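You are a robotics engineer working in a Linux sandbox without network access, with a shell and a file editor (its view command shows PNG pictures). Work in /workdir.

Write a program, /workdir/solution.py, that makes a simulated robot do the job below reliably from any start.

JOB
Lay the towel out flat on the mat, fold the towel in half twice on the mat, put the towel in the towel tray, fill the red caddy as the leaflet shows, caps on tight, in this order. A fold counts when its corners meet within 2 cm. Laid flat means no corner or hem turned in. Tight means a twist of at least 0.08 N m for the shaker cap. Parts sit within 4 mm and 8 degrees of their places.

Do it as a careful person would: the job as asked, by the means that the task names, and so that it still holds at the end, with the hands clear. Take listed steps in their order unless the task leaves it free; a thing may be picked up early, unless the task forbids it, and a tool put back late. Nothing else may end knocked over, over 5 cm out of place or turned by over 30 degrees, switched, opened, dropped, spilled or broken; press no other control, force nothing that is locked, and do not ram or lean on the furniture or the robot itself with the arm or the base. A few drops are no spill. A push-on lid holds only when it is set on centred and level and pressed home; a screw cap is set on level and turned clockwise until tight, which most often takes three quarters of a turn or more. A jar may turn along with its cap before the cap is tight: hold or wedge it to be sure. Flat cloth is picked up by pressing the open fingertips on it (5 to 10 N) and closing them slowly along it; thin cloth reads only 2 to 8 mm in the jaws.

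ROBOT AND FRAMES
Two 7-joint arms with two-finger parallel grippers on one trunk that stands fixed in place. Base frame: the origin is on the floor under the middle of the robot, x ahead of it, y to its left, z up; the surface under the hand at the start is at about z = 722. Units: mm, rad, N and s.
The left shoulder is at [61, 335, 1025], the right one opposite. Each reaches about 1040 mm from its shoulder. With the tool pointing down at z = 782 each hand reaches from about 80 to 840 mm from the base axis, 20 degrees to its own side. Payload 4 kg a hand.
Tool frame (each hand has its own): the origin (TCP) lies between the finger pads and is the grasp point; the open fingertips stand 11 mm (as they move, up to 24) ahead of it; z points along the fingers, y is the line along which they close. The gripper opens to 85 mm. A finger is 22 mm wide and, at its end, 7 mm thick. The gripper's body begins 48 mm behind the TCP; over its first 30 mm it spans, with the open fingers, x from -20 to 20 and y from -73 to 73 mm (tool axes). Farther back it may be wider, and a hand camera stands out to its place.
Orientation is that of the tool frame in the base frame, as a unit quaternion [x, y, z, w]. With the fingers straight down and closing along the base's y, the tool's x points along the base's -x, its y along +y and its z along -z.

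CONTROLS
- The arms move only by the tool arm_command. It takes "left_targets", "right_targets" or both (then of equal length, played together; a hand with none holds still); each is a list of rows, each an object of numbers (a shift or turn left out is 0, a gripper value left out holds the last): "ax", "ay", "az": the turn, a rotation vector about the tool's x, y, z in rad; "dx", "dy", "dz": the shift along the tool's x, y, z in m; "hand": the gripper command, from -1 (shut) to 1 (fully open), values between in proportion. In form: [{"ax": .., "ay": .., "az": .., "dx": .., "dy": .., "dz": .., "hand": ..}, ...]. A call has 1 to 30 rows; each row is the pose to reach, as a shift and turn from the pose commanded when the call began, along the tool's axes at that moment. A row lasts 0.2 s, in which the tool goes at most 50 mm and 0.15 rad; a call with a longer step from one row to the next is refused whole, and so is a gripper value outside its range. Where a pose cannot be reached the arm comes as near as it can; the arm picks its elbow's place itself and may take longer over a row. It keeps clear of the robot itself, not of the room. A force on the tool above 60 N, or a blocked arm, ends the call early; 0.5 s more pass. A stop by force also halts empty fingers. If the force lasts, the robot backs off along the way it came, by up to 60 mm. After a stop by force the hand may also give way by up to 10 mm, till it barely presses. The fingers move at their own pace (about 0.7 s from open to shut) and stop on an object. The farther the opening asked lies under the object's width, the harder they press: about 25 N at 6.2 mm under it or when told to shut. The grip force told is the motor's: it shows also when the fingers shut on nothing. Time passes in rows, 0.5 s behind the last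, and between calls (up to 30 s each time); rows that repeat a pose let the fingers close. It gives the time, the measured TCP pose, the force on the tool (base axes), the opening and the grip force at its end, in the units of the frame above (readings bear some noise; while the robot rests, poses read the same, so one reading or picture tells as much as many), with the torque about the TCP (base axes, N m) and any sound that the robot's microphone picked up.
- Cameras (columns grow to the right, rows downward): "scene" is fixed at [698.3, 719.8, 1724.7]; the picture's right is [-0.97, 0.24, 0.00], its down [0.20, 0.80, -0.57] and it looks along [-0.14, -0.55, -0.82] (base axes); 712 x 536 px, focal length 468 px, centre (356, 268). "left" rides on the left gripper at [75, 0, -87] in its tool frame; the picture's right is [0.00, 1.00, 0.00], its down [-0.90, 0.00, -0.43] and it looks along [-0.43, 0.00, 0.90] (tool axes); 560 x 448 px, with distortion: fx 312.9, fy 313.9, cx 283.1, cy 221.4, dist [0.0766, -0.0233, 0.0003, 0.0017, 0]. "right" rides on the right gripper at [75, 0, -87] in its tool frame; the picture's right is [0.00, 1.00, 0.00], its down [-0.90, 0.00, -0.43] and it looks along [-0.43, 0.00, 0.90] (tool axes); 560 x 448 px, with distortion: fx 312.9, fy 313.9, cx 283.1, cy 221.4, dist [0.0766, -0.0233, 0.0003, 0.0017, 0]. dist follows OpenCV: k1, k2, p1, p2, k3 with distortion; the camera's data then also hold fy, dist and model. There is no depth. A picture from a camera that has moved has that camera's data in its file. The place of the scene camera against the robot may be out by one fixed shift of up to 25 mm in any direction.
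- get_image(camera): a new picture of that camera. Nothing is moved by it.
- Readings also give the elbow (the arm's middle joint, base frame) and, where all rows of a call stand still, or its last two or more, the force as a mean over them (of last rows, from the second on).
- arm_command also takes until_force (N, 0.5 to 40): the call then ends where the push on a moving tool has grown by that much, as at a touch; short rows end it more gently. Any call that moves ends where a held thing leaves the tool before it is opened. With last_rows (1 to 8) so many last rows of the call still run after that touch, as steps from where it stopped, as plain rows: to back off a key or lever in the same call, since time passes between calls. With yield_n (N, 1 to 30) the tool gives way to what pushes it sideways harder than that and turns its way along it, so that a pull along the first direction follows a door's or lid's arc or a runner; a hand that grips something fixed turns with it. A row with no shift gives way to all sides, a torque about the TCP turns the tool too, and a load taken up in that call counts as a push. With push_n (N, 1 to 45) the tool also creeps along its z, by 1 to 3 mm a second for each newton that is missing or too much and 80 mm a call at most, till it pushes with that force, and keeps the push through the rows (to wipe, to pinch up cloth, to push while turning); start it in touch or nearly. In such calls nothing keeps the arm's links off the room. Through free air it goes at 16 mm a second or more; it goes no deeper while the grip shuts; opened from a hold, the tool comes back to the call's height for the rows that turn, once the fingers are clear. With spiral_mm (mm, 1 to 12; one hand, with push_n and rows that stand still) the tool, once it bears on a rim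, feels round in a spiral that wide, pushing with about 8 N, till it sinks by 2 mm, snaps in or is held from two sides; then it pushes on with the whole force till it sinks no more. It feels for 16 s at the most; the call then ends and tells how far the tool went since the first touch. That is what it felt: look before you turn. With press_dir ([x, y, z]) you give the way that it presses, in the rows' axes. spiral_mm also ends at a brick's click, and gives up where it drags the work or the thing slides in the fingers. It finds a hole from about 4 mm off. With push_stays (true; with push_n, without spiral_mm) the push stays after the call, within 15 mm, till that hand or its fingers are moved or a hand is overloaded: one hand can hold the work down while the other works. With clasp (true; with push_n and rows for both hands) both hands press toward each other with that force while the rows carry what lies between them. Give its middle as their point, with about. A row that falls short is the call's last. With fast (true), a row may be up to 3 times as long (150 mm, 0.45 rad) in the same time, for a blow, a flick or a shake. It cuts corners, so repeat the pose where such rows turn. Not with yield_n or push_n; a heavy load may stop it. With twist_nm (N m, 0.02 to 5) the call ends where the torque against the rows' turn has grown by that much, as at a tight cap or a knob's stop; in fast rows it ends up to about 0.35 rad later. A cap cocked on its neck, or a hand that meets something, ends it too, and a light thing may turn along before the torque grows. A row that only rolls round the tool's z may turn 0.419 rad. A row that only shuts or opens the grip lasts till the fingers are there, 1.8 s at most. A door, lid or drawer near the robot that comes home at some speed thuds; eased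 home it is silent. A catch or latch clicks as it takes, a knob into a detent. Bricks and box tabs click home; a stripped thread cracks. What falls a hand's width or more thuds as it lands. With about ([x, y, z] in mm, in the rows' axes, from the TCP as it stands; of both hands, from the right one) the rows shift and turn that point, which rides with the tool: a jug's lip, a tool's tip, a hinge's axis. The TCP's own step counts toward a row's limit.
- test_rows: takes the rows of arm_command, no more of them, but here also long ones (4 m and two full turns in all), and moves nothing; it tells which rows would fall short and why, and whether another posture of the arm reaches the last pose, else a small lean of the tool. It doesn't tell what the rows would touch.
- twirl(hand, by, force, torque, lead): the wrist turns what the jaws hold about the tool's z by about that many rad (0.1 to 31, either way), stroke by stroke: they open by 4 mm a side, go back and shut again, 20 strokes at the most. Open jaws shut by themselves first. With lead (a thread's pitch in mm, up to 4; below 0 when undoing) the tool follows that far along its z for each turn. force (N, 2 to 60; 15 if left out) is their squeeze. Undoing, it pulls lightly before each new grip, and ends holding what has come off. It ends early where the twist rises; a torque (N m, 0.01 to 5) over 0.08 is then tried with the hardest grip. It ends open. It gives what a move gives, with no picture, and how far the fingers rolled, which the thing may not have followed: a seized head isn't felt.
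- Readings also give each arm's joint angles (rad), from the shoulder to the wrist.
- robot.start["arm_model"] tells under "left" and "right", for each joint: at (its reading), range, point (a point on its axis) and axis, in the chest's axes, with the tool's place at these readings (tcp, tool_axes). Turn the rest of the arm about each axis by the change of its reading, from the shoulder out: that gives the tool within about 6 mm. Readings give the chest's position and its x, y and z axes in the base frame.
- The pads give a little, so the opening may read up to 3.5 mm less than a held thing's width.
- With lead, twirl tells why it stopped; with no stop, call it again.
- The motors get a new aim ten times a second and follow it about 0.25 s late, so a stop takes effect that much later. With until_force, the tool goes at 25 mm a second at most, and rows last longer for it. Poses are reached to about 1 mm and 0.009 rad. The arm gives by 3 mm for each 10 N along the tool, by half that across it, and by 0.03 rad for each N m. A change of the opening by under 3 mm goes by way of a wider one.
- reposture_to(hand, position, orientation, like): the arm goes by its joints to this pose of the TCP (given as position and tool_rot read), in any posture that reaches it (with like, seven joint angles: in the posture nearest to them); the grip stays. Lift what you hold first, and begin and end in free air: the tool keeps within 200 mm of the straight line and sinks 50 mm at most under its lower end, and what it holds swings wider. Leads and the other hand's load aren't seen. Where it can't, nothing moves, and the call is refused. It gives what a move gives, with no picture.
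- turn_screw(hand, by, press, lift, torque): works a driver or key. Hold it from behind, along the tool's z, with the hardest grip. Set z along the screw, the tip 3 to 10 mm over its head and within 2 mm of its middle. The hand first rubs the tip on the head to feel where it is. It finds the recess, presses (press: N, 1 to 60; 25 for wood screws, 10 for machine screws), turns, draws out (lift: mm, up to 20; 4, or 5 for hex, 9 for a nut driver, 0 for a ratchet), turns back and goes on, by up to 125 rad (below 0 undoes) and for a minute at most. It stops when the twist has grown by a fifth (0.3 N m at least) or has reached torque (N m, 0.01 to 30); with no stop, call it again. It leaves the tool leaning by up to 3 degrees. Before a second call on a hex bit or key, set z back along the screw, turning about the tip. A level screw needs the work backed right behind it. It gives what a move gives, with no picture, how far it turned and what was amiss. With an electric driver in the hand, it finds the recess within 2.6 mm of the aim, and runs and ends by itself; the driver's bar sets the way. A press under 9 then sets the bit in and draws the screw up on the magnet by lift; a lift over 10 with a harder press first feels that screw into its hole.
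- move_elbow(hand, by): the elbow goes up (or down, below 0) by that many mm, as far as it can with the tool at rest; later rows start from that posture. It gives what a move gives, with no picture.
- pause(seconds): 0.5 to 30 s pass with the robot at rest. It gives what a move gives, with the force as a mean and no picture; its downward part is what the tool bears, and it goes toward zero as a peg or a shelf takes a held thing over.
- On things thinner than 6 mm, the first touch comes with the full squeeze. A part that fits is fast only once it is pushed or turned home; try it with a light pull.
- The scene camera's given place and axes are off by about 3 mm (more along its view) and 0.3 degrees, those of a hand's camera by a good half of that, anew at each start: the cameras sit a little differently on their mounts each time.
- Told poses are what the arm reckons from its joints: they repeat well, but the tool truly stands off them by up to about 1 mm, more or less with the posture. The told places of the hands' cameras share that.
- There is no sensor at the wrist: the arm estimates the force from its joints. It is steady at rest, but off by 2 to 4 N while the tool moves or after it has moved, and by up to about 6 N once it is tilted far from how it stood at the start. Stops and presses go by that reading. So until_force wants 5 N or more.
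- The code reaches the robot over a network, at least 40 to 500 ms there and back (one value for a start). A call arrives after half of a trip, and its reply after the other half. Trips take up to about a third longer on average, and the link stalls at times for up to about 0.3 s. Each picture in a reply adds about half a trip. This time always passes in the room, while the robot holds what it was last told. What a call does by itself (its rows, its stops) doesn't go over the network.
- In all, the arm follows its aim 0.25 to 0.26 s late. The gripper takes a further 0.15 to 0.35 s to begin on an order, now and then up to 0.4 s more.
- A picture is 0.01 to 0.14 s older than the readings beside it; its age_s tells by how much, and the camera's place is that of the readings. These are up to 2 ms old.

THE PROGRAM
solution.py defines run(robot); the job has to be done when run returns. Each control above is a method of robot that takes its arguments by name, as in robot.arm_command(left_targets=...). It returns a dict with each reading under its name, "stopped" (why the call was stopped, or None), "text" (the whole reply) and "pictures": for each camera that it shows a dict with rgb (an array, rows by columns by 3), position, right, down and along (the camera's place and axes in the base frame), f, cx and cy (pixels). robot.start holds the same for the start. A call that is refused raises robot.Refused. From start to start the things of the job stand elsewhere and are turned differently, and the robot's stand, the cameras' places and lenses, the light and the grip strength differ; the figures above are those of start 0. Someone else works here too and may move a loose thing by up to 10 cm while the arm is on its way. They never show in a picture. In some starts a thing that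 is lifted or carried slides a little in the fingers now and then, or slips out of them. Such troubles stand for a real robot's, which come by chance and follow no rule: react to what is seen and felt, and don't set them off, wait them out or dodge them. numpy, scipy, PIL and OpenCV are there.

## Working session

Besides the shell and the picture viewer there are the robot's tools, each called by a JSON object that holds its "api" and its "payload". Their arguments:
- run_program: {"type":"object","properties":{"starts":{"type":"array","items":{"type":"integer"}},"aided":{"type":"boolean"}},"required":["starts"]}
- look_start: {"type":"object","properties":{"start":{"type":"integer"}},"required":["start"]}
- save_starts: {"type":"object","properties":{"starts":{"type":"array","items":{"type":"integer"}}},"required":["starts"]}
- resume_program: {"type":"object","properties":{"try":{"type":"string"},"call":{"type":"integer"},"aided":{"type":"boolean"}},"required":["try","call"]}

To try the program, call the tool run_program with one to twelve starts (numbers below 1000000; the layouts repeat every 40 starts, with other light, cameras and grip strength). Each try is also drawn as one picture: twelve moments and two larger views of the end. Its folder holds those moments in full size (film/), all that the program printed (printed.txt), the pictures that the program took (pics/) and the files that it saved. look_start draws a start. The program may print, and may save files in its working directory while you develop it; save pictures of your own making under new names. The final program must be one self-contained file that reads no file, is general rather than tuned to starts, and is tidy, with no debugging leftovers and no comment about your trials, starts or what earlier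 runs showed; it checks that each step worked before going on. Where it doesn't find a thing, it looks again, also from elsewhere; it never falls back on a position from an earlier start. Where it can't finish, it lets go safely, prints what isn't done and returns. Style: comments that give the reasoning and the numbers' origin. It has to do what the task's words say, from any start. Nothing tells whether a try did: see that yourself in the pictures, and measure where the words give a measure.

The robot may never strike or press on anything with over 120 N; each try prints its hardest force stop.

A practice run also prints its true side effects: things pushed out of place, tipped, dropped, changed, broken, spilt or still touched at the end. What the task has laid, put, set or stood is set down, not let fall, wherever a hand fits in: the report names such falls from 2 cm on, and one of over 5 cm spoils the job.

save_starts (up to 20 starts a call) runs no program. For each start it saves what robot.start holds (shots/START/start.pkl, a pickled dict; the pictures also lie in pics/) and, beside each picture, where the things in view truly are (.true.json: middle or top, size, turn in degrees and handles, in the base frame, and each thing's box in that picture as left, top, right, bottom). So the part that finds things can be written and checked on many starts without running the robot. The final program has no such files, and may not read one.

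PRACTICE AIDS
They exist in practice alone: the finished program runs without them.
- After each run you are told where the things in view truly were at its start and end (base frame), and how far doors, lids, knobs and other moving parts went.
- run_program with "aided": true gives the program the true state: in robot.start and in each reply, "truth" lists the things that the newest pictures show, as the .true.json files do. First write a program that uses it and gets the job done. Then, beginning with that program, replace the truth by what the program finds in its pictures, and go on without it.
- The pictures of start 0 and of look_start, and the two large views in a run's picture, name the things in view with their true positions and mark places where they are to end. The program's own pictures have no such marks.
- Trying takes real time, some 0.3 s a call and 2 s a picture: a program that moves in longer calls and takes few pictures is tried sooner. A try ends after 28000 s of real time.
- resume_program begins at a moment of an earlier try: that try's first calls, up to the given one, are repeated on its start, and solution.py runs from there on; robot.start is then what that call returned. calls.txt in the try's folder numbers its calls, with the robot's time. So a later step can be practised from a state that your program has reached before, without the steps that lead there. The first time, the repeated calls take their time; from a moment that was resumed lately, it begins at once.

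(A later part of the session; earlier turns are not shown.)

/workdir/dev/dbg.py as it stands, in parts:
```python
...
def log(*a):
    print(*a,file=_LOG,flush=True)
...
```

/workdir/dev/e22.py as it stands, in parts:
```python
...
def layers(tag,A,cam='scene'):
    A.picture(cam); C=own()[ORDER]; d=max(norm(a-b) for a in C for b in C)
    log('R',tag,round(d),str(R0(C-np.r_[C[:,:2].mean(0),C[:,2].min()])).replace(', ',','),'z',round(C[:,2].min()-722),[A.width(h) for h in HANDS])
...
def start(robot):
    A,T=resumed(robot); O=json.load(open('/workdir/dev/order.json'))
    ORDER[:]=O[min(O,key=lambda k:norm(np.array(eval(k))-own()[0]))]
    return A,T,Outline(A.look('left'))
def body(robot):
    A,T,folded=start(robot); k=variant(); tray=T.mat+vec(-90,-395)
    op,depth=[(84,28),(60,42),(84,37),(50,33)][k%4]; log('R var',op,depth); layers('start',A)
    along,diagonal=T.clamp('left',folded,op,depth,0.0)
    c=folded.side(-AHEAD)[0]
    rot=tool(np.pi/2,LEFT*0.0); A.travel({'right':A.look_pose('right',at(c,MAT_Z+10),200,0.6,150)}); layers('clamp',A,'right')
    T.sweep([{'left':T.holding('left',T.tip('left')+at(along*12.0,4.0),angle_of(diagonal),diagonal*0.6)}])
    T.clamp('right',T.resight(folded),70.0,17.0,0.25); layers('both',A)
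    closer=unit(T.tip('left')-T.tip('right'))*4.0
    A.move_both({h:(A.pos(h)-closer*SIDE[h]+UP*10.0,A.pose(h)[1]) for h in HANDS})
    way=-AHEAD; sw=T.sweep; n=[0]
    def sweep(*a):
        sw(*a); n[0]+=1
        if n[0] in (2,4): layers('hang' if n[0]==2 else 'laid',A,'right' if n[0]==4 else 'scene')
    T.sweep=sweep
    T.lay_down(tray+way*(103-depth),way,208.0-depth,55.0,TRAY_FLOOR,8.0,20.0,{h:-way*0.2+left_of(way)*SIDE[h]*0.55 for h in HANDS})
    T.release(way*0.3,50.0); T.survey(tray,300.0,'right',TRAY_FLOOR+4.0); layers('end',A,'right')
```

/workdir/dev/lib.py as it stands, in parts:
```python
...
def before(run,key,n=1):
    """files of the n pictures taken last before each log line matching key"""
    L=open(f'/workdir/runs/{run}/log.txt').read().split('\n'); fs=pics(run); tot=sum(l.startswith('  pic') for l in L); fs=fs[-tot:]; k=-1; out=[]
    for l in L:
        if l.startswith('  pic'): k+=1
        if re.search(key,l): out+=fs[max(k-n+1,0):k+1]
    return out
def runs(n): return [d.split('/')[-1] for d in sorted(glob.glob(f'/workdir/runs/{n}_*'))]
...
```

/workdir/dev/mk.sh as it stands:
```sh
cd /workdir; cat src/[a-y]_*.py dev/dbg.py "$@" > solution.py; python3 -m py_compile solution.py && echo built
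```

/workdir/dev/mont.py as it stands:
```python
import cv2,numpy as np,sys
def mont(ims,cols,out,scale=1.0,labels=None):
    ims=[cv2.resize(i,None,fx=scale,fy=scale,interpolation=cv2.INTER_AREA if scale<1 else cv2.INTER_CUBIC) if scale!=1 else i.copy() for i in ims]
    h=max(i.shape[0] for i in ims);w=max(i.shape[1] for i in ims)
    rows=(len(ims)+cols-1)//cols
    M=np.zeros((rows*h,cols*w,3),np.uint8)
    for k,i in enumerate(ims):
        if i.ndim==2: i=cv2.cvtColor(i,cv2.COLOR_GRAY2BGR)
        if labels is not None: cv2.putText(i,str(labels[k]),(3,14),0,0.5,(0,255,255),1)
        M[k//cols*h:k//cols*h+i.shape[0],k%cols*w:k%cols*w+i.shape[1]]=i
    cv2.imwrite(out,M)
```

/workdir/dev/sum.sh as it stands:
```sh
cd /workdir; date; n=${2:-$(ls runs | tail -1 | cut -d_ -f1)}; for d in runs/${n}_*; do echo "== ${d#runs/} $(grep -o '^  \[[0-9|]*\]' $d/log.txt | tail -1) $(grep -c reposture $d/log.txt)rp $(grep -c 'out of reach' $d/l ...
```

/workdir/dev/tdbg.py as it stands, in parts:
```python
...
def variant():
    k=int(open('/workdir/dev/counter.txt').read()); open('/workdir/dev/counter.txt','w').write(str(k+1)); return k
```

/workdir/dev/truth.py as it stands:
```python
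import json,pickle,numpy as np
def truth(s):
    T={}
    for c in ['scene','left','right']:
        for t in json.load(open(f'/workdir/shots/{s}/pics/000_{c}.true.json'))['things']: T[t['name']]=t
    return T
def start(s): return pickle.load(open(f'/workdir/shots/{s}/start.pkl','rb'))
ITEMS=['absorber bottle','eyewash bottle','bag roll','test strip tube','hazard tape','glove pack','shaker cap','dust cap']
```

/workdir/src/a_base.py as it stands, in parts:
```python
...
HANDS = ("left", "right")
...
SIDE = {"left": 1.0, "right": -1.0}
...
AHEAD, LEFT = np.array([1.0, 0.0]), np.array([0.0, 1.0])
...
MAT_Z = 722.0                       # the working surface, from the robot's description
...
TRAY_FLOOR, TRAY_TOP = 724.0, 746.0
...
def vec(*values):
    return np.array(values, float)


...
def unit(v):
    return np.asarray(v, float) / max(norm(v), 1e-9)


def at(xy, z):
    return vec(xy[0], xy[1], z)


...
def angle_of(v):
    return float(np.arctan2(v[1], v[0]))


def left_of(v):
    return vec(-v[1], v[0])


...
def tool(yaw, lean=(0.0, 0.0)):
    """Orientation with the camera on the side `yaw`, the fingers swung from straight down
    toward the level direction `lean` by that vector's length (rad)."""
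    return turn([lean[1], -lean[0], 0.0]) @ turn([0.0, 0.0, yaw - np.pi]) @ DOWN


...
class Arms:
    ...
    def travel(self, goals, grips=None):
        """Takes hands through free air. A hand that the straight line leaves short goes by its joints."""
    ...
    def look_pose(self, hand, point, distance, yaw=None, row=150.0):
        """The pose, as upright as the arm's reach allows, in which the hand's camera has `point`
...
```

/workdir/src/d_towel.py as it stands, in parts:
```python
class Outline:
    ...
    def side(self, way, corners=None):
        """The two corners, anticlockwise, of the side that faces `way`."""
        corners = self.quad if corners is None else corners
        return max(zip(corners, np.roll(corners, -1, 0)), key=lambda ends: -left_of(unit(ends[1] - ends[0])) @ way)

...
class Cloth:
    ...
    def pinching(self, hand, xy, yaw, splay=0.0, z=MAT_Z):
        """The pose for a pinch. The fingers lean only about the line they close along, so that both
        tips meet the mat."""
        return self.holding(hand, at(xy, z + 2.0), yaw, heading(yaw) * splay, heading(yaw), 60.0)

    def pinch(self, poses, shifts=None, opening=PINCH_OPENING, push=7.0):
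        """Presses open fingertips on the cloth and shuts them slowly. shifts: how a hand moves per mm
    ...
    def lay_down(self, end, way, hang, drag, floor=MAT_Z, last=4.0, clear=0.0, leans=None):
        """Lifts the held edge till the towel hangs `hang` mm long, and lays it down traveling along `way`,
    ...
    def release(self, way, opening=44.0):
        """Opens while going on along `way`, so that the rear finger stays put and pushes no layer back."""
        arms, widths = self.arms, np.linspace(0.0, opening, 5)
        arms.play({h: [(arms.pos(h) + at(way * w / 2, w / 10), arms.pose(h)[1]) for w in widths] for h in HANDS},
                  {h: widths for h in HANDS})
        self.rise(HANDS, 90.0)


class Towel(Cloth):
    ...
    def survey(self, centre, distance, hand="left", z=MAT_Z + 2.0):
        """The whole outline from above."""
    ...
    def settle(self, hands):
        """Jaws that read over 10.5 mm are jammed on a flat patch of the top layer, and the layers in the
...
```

```bash
cd /workdir; for n in 038 039 040; do bash dev/sum.sh '^R [^ws]|^R start' $n | sed "s/'//g"; done; cd dev; python3 - <<'E'
from lib import *
ims=[];lab=[]
for n in ('038','039','040'):
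    r=runs(n)[0]
    for f in before(r,'^R (clamp|laid|end)'): ims.append(cv2.imread(f)); lab.append(n+' '+f[-14:-4])
mont(ims,3,'/workdir/dev/a.png',0.9,lab)
E
```

```text
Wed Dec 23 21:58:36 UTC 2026
== 038_start14   [261|438] 1rp 2oor
R var 84 28
R start 15 [[-1,-8,0],[5,-2,0],[2,4,0],[-5,6,0]] z 1 [84.8,84.8]
R EXC (clamp,A,right)|                                ~~~~~~~~^^^^^^^^^^^^^^^^^^^^^^^^^^^^^^^^^^^^^^^^^^^^^^^^^^^^^^^^^^^|  File "solution.py",li
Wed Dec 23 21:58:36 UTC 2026
== 039_start14   [256|31] 1rp 2oor
R var 60 42
R start 15 [[-1,-8,0],[5,-2,0],[2,4,0],[-5,6,0]] z 1 [84.8,84.8]
R EXC (clamp,A,right)|                                ~~~~~~~~^^^^^^^^^^^^^^^^^^^^^^^^^^^^^^^^^^^^^^^^^^^^^^^^^^^^^^^^^^^|  File "solution.py",li
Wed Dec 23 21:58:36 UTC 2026
== 040_start14   [256|39] 1rp 2oor
R var 84 37
R start 15 [[-1,-8,0],[5,-2,0],[2,4,0],[-5,6,0]] z 1 [84.8,84.8]
R EXC (clamp,A,right)|                                ~~~~~~~~^^^^^^^^^^^^^^^^^^^^^^^^^^^^^^^^^^^^^^^^^^^^^^^^^^^^^^^^^^^|  File "solution.py",liTraceback (most recent call last):
  File "<stdin>", line 6, in <module>
  File "/workdir/dev/mont.py", line 4, in mont
    h=max(i.shape[0] for i in ims);w=max(i.shape[1] for i in ims)
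ValueError: max() iterable argument is empty
```

View /workdir/dev/a.png

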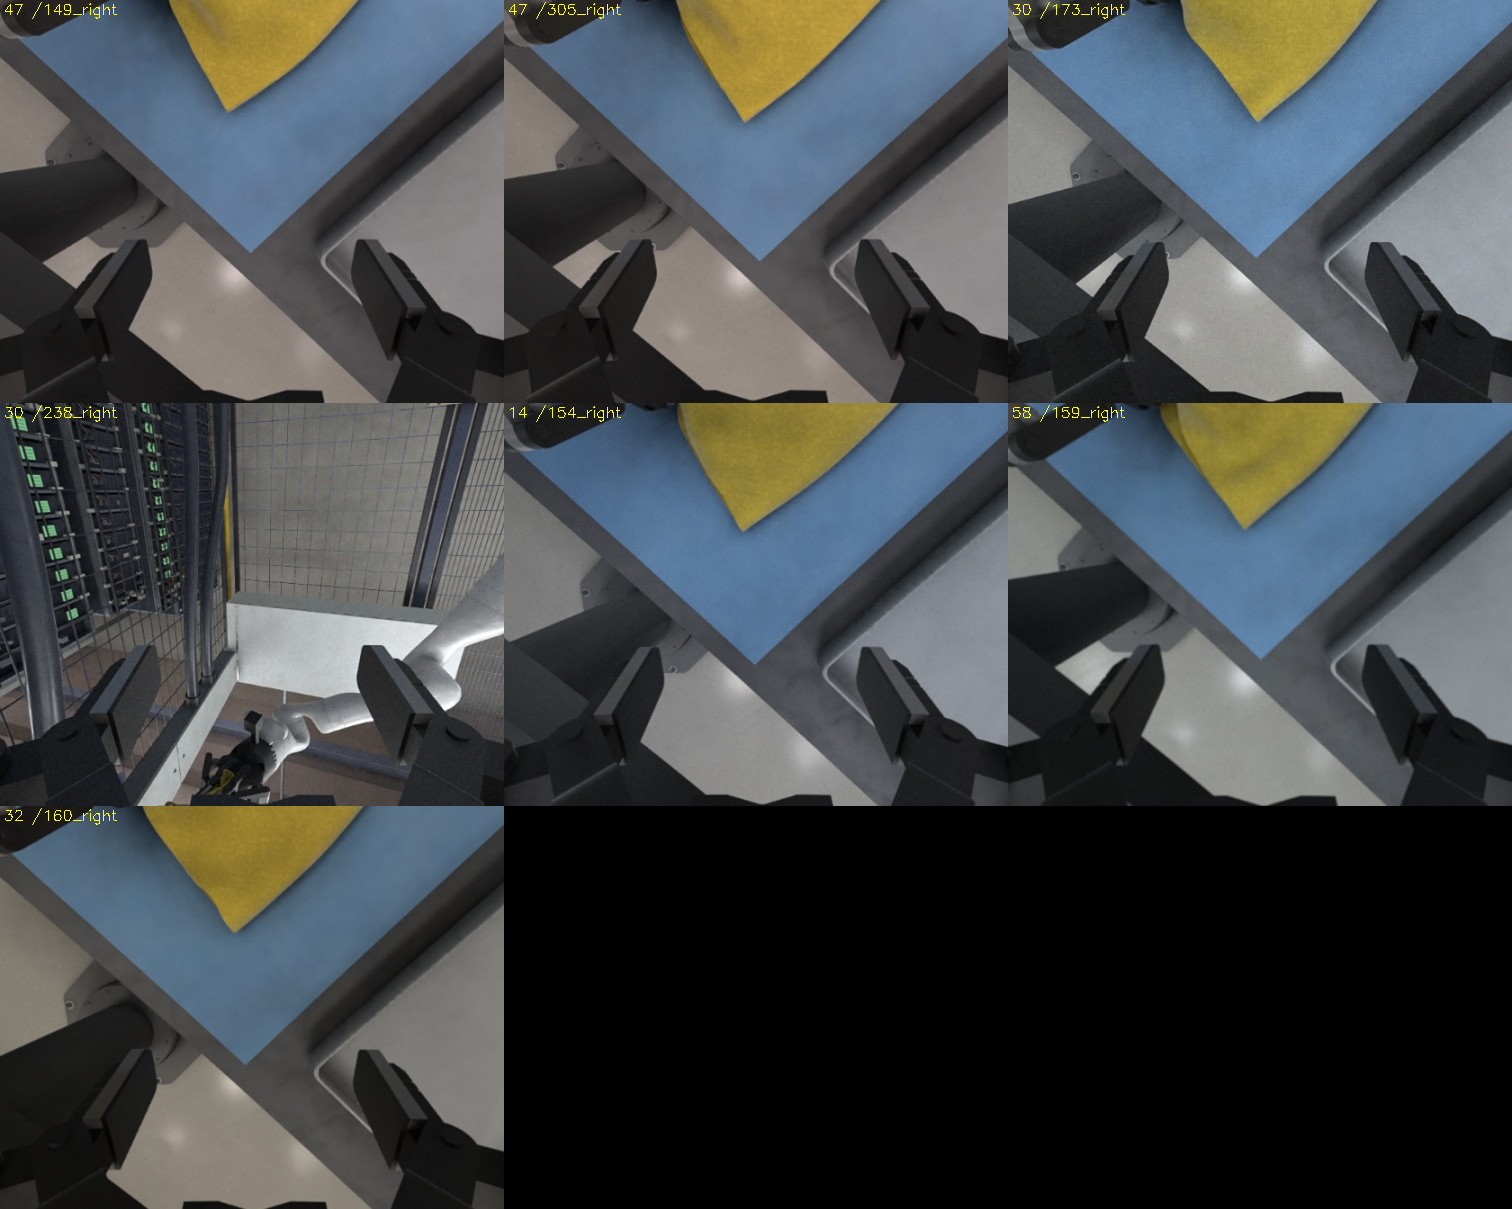

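```bash
cd /workdir; python3 - <<'E'
p='/workdir/dev/e22.py'; s=open(p).read()
s=s.replace("    rot=tool(np.pi/2,LEFT*0.0); A.travel({'right':A.look_pose('right',at(c,MAT_Z+10),200,0.6,150)}); layers('clamp',A,'right')\n","    layers('clamp',A,'left')\n")
s=s.replace("[(84,28),(60,42),(84,37),(50,33)][k%4]","[(84,37),(84,45)][k%2]")
open(p,'w').write(s)
E
echo 0 > dev/counter.txt; bash dev/mk.sh dev/tdbg.py dev/e22.py; rm dev/a.png
```

```text
built
```

{"api": "resume_program", "payload": {"try": "036_start14", "call": 116, "aided": true}}

```text
start 14: the program ran to its end; ended at 293 s after 33 calls; force stops 0; side effects: none; picture: runs/041_start14/film.png
truly, at the start (base frame, mm): towel middle [747.0, 207.0, 740.0], its own corners [[707.0, 252.0, 723.0], [811.0, 253.0, 731.0], [778.0, 194.0, 752.0], [642.0, 101.0, 723.0]], 27% lying open; mat top [600.0, 105.0, 722.0], turned -90.0 degrees; tray top [510.0, -290.0, 724.0], turned -90.0 degrees; spill kit caddy middle [508.0, 307.0, 738.0], turned -141.0 degrees; absorber bottle middle [627.0, 465.0, 757.0], turned 61.0 degrees; eyewash bottle middle [379.0, 590.0, 757.0], turned -78.0 degrees; bag roll middle [663.0, 271.0, 757.0], turned 88.0 degrees; test strip tube middle [369.0, 405.0, 750.0], turned 119.0 degrees; hazard tape middle [855.0, 511.0, 729.0], turned 47.0 degrees; glove pack middle [807.0, 383.0, 751.0], turned 74.0 degrees; shaker cap middle [686.0, 383.0, 727.0], turned -13.0 degrees; dust cap middle [678.0, 568.0, 730.0], turned 23.0 degrees
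truly, at the end (base frame, mm): towel middle [508.0, -285.0, 737.0], its own corners [[407.0, -221.0, 735.0], [419.0, -243.0, 732.0], [424.0, -232.0, 733.0], [421.0, -228.0, 731.0]], 23% lying open; mat top [600.0, 105.0, 722.0], turned -90.0 degrees; tray top [510.0, -290.0, 724.0], turned -90.0 degrees; spill kit caddy middle [508.0, 307.0, 738.0], turned -141.0 degrees; absorber bottle middle [627.0, 465.0, 757.0], turned 61.0 degrees; eyewash bottle middle [379.0, 590.0, 757.0], turned -78.0 degrees; bag roll middle [663.0, 271.0, 757.0], turned 88.0 degrees; test strip tube middle [369.0, 405.0, 750.0], turned 119.0 degrees; hazard tape middle [855.0, 511.0, 729.0], turned 47.0 degrees; glove pack middle [807.0, 383.0, 751.0], turned 74.0 degrees; shaker cap middle [686.0, 383.0, 727.0], turned -13.0 degrees; dust cap middle [678.0, 568.0, 730.0], turned 23.0 degrees; towel tray middle [510.0, -290.0, 735.0], turned -90.0 degrees; leaflet middle [816.0, -318.0, 804.0], turned -91.0 degrees; lockout padlock middle [440.0, -643.0, 755.0], turned -8.0 degrees
```

{"api": "resume_program", "payload": {"try": "036_start14", "call": 116, "aided": true}}

```text
start 14: the program ran to its end; ended at 289 s after 33 calls; force stops 0; side effects: none; picture: runs/042_start14/film.png
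truly, at the start (base frame, mm): towel middle [747.0, 207.0, 740.0], its own corners [[707.0, 252.0, 723.0], [811.0, 253.0, 731.0], [778.0, 194.0, 752.0], [642.0, 101.0, 723.0]], 27% lying open; mat top [600.0, 105.0, 722.0], turned -90.0 degrees; tray top [510.0, -290.0, 724.0], turned -90.0 degrees; spill kit caddy middle [508.0, 307.0, 738.0], turned -141.0 degrees; absorber bottle middle [627.0, 465.0, 757.0], turned 61.0 degrees; eyewash bottle middle [379.0, 590.0, 757.0], turned -78.0 degrees; bag roll middle [663.0, 271.0, 757.0], turned 88.0 degrees; test strip tube middle [369.0, 405.0, 750.0], turned 119.0 degrees; hazard tape middle [855.0, 511.0, 729.0], turned 47.0 degrees; glove pack middle [807.0, 383.0, 751.0], turned 74.0 degrees; shaker cap middle [686.0, 383.0, 727.0], turned -13.0 degrees; dust cap middle [678.0, 568.0, 730.0], turned 23.0 degrees
truly, at the end (base frame, mm): towel middle [507.0, -276.0, 737.0], its own corners [[403.0, -220.0, 737.0], [418.0, -238.0, 726.0], [418.0, -229.0, 733.0], [418.0, -224.0, 733.0]], 22% lying open; mat top [600.0, 105.0, 722.0], turned -90.0 degrees; tray top [510.0, -290.0, 724.0], turned -90.0 degrees; spill kit caddy middle [508.0, 307.0, 738.0], turned -141.0 degrees; absorber bottle middle [627.0, 465.0, 757.0], turned 61.0 degrees; eyewash bottle middle [379.0, 590.0, 757.0], turned -78.0 degrees; bag roll middle [663.0, 271.0, 757.0], turned 88.0 degrees; test strip tube middle [369.0, 405.0, 750.0], turned 119.0 degrees; hazard tape middle [855.0, 511.0, 729.0], turned 47.0 degrees; glove pack middle [807.0, 383.0, 751.0], turned 74.0 degrees; shaker cap middle [686.0, 383.0, 727.0], turned -13.0 degrees; dust cap middle [678.0, 568.0, 730.0], turned 23.0 degrees; towel tray middle [510.0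, -290.0, 735.0], turned -90.0 degrees; leaflet middle [816.0, -318.0, 804.0], turned -91.0 degrees; lockout padlock middle [440.0, -643.0, 755.0], turned -8.0 degrees
```

```bash
cd /workdir; cat > dev/tv.sh <<'E'
cd /workdir; for n in "$@"; do bash dev/sum.sh '^R [^ws]|^R start' $n | sed "s/'//g" | tail -n +2; done; cd dev; python3 - "$@" <<'F'
from lib import *
ims=[];lab=[]
for n in sys.argv[1:]:
    r=runs(n)[0]
    for f in before(r,'^R (clamp|laid|end)'): ims.append(cv2.imread(f)); lab.append(n+' '+f[-14:-4])
mont(ims,3,'/workdir/dev/a.png',0.75,lab)
F
E
bash dev/tv.sh 041 042
```

```text
== 041_start14   [292|132] 0rp 0oor
R var 84 37
R start 15 [[-1,-8,0],[5,-2,0],[2,4,0],[-5,6,0]] z 1 [84.8,84.8]
R clamp 33 [[-2,-9,0],[0,-3,6],[2,-2,16],[0,13,24]] z 13 [6.8,84.8]
R both 31 [[2,-12,0],[2,-4,3],[0,1,12],[-2,16,13]] z 9 [6.8,4.0]
R hang 31 [[3,-13,0],[2,-5,0],[1,2,8],[-6,16,7]] z 237 [6.4,3.2]
R laid 31 [[3,-14,0],[2,-4,0],[1,2,8],[-6,16,7]] z 18 [6.4,3.2]
R end 25 [[1,-12,1],[6,-1,2],[3,3,0],[-11,10,4]] z 9 [85.2,85.2]
== 042_start14   [288|130] 0rp 0oor
R var 84 45
R start 15 [[-1,-8,0],[5,-2,0],[2,4,0],[-5,6,0]] z 1 [84.8,84.8]
R clamp 24 [[0,-2,0],[2,-3,8],[6,-1,16],[-10,7,20]] z 17 [6.8,84.8]
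R both 23 [[4,-5,0],[3,-4,8],[5,1,14],[-11,8,12]] z 7 [6.4,2.4]
R hang 27 [[4,-12,0],[4,0,3],[4,6,8],[-13,7,8]] z 228 [6.4,2.4]
R laid 27 [[4,-12,0],[4,0,4],[5,6,9],[-13,6,9]] z 18 [6.4,2.4]
R end 26 [[4,-10,0],[4,-1,7],[4,4,7],[-11,8,11]] z 4 [85.2,85.2]
```

View /workdir/dev/a.png

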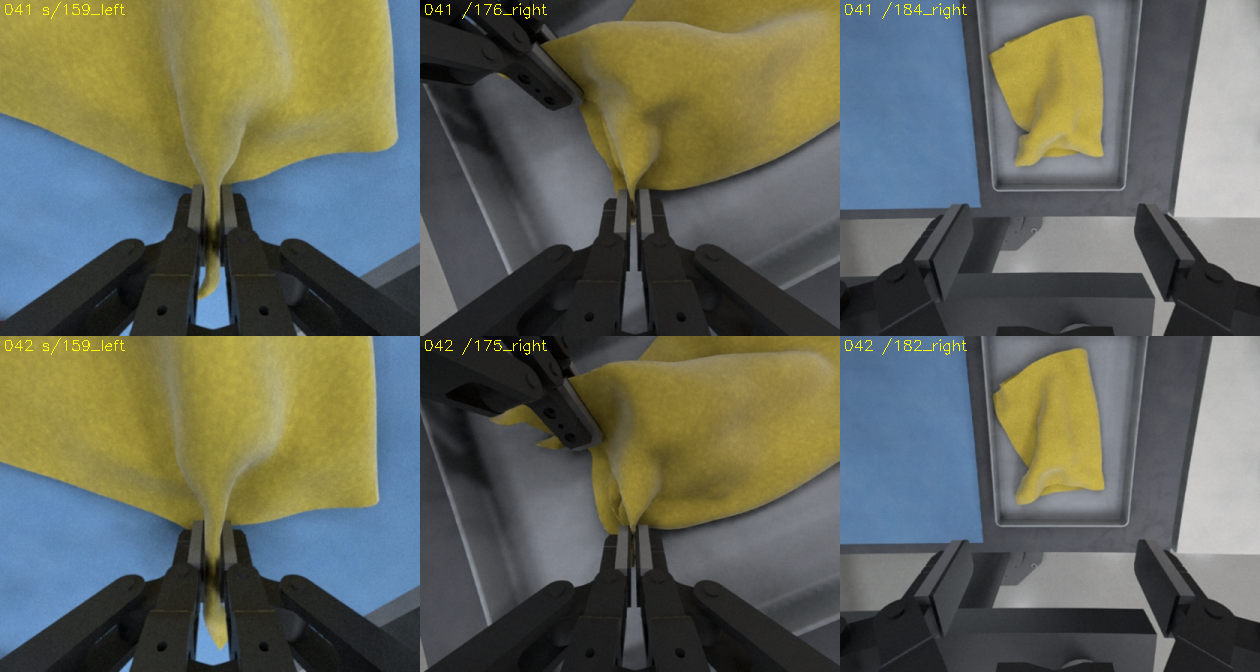

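```bash
cd /workdir; python3 - <<'E'
s=open('/workdir/dev/e22.py').read()
s=s[:s.index('def body')]+'''def body(robot):
    A,T,folded=start(robot); k=variant(); tray=T.mat+vec(-90,-395)
    band,op,inset,splay=[(42,56,20,0.33),(30,44,20,0.33)][k%2]; log('R var',band,op); layers('start',A)
    right,left=folded.side(AHEAD); along=unit(left-right); ins=left_of(along); c={'left':left,'right':right}
    T.pinch({h:T.pinching(h,c[h]-along*SIDE[h]*inset+ins*(band-op/2),angle_of(along*SIDE[h]),-splay) for h in HANDS},{h:ins for h in HANDS},op,9.0)
    T.settle(HANDS); layers('clamp',A,'left')
    way=AHEAD; sw=T.sweep; n=[0]
    def sweep(*a):
        sw(*a); n[0]+=1
        if n[0] in (2,4): layers('hang' if n[0]==2 else 'laid',A,'right' if n[0]==4 else 'scene')
    T.sweep=sweep
    T.lay_down(tray+way*(112-band),way,200.0-band,60.0,TRAY_FLOOR,4.0,20.0)
    T.release(way,44.0); T.survey(tray,300.0,'right',TRAY_FLOOR+4.0); layers('end',A,'right')
'''
open('/workdir/dev/e23.py','w').write(s)
E
echo 0 > dev/counter.txt; bash dev/mk.sh dev/tdbg.py dev/e23.py; rm dev/a.png
```

```text
built
```

{"api": "resume_program", "payload": {"try": "036_start14", "call": 116, "aided": true}}

```text
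start 14: the program ran to its end; ended at 275 s after 24 calls; force stops 0; side effects: none; picture: runs/043_start14/film.png
truly, at the start (base frame, mm): towel middle [747.0, 207.0, 740.0], its own corners [[707.0, 252.0, 723.0], [811.0, 253.0, 731.0], [778.0, 194.0, 752.0], [642.0, 101.0, 723.0]], 27% lying open; mat top [600.0, 105.0, 722.0], turned -90.0 degrees; tray top [510.0, -290.0, 724.0], turned -90.0 degrees; spill kit caddy middle [508.0, 307.0, 738.0], turned -141.0 degrees; absorber bottle middle [627.0, 465.0, 757.0], turned 61.0 degrees; eyewash bottle middle [379.0, 590.0, 757.0], turned -78.0 degrees; bag roll middle [663.0, 271.0, 757.0], turned 88.0 degrees; test strip tube middle [369.0, 405.0, 750.0], turned 119.0 degrees; hazard tape middle [855.0, 511.0, 729.0], turned 47.0 degrees; glove pack middle [807.0, 383.0, 751.0], turned 74.0 degrees; shaker cap middle [686.0, 383.0, 727.0], turned -13.0 degrees; dust cap middle [678.0, 568.0, 730.0], turned 23.0 degrees
truly, at the end (base frame, mm): towel middle [510.0, -312.0, 736.0], its own corners [[433.0, -189.0, 729.0], [423.0, -402.0, 739.0], [412.0, -302.0, 725.0], [419.0, -214.0, 725.0]], 34% lying open; mat top [600.0, 105.0, 722.0], turned -90.0 degrees; tray top [510.0, -290.0, 724.0], turned -90.0 degrees; spill kit caddy middle [508.0, 307.0, 738.0], turned -141.0 degrees; absorber bottle middle [627.0, 465.0, 757.0], turned 61.0 degrees; eyewash bottle middle [379.0, 590.0, 757.0], turned -78.0 degrees; bag roll middle [663.0, 271.0, 757.0], turned 88.0 degrees; test strip tube middle [369.0, 405.0, 750.0], turned 119.0 degrees; hazard tape middle [855.0, 511.0, 729.0], turned 47.0 degrees; glove pack middle [807.0, 383.0, 751.0], turned 74.0 degrees; shaker cap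 middle [686.0, 383.0, 727.0], turned -13.0 degrees; dust cap middle [678.0, 568.0, 730.0], turned 23.0 degrees; towel tray middle [510.0, -290.0, 735.0], turned -90.0 degrees; lockout padlock middle [440.0, -643.0, 755.0], turned -8.0 degrees; leaflet middle [816.0, -318.0, 804.0], turned -91.0 degrees; pocket lamp middle [523.0, -658.0, 753.0], turned -90.0 degrees
```

{"api": "resume_program", "payload": {"try": "036_start14", "call": 116, "aided": true}}

```text
start 14: the program ran to its end; ended at 278 s after 24 calls; force stops 0; side effects: none; picture: runs/044_start14/film.png
truly, at the start (base frame, mm): towel middle [747.0, 207.0, 740.0], its own corners [[707.0, 252.0, 723.0], [811.0, 253.0, 731.0], [778.0, 194.0, 752.0], [642.0, 101.0, 723.0]], 27% lying open; mat top [600.0, 105.0, 722.0], turned -90.0 degrees; tray top [510.0, -290.0, 724.0], turned -90.0 degrees; spill kit caddy middle [508.0, 307.0, 738.0], turned -141.0 degrees; absorber bottle middle [627.0, 465.0, 757.0], turned 61.0 degrees; eyewash bottle middle [379.0, 590.0, 757.0], turned -78.0 degrees; bag roll middle [663.0, 271.0, 757.0], turned 88.0 degrees; test strip tube middle [369.0, 405.0, 750.0], turned 119.0 degrees; hazard tape middle [855.0, 511.0, 729.0], turned 47.0 degrees; glove pack middle [807.0, 383.0, 751.0], turned 74.0 degrees; shaker cap middle [686.0, 383.0, 727.0], turned -13.0 degrees; dust cap middle [678.0, 568.0, 730.0], turned 23.0 degrees
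truly, at the end (base frame, mm): towel middle [502.0, -309.0, 734.0], its own corners [[414.0, -205.0, 726.0], [420.0, -378.0, 725.0], [416.0, -304.0, 725.0], [416.0, -207.0, 725.0]], 29% lying open; mat top [600.0, 105.0, 722.0], turned -90.0 degrees; tray top [512.0, -290.0, 724.0], turned -90.0 degrees; spill kit caddy middle [508.0, 307.0, 738.0], turned -141.0 degrees; absorber bottle middle [627.0, 465.0, 757.0], turned 61.0 degrees; eyewash bottle middle [379.0, 590.0, 757.0], turned -78.0 degrees; bag roll middle [663.0, 271.0, 757.0], turned 88.0 degrees; test strip tube middle [369.0, 405.0, 750.0], turned 119.0 degrees; hazard tape middle [855.0, 511.0, 729.0], turned 47.0 degrees; glove pack middle [807.0, 383.0, 751.0], turned 74.0 degrees; shaker cap middle [686.0, 383.0, 727.0], turned -13.0 degrees; dust cap middle [678.0, 568.0, 730.0], turned 23.0 degrees; towel tray middle [512.0, -290.0, 735.0], turned -90.0 degrees; leaflet middle [816.0, -318.0, 804.0], turned -91.0 degrees; lockout padlock middle [440.0, -643.0, 755.0], turned -8.0 degrees; pocket lamp middle [523.0, -658.0, 753.0], turned -90.0 degrees
```

```bash
cd /workdir; bash dev/tv.sh 043 044
```

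```text
== 043_start14   [275|74] 0rp 0oor
R var 42 56
R start 15 [[-1,-8,0],[5,-2,0],[2,4,0],[-5,6,0]] z 1 [84.8,84.8]
R clamp 30 [[-5,-12,0],[0,-6,2],[-1,2,1],[7,16,0]] z 1 [2.4,2.8]
R hang 180 [[-17,-96,0],[21,-32,4],[-7,56,47],[4,72,58]] z 5 [2.4,2.8]
R laid 215 [[0,-126,14],[-10,-26,1],[-2,63,0],[12,88,4]] z 3 [2.4,3.2]
R end 213 [[1,-125,14],[-10,-25,0],[-3,63,0],[11,88,4]] z 3 [85.2,85.2]
== 044_start14   [278|78] 0rp 0oor
R var 30 44
R start 15 [[-1,-8,0],[5,-2,0],[2,4,0],[-5,6,0]] z 1 [84.8,84.8]
R clamp 16 [[-1,-9,0],[4,-2,0],[2,5,0],[-4,7,0]] z 1 [6.0,2.8]
R hang 170 [[14,-99,1],[11,-26,0],[-12,60,36],[-14,65,38]] z 12 [2.8,2.4]
R laid 173 [[2,-104,0],[-2,-32,0],[0,67,0],[-2,69,1]] z 3 [2.8,2.8]
R end 173 [[4,-104,0],[0,-30,0],[0,66,0],[-2,68,1]] z 3 [85.2,85.2]
```

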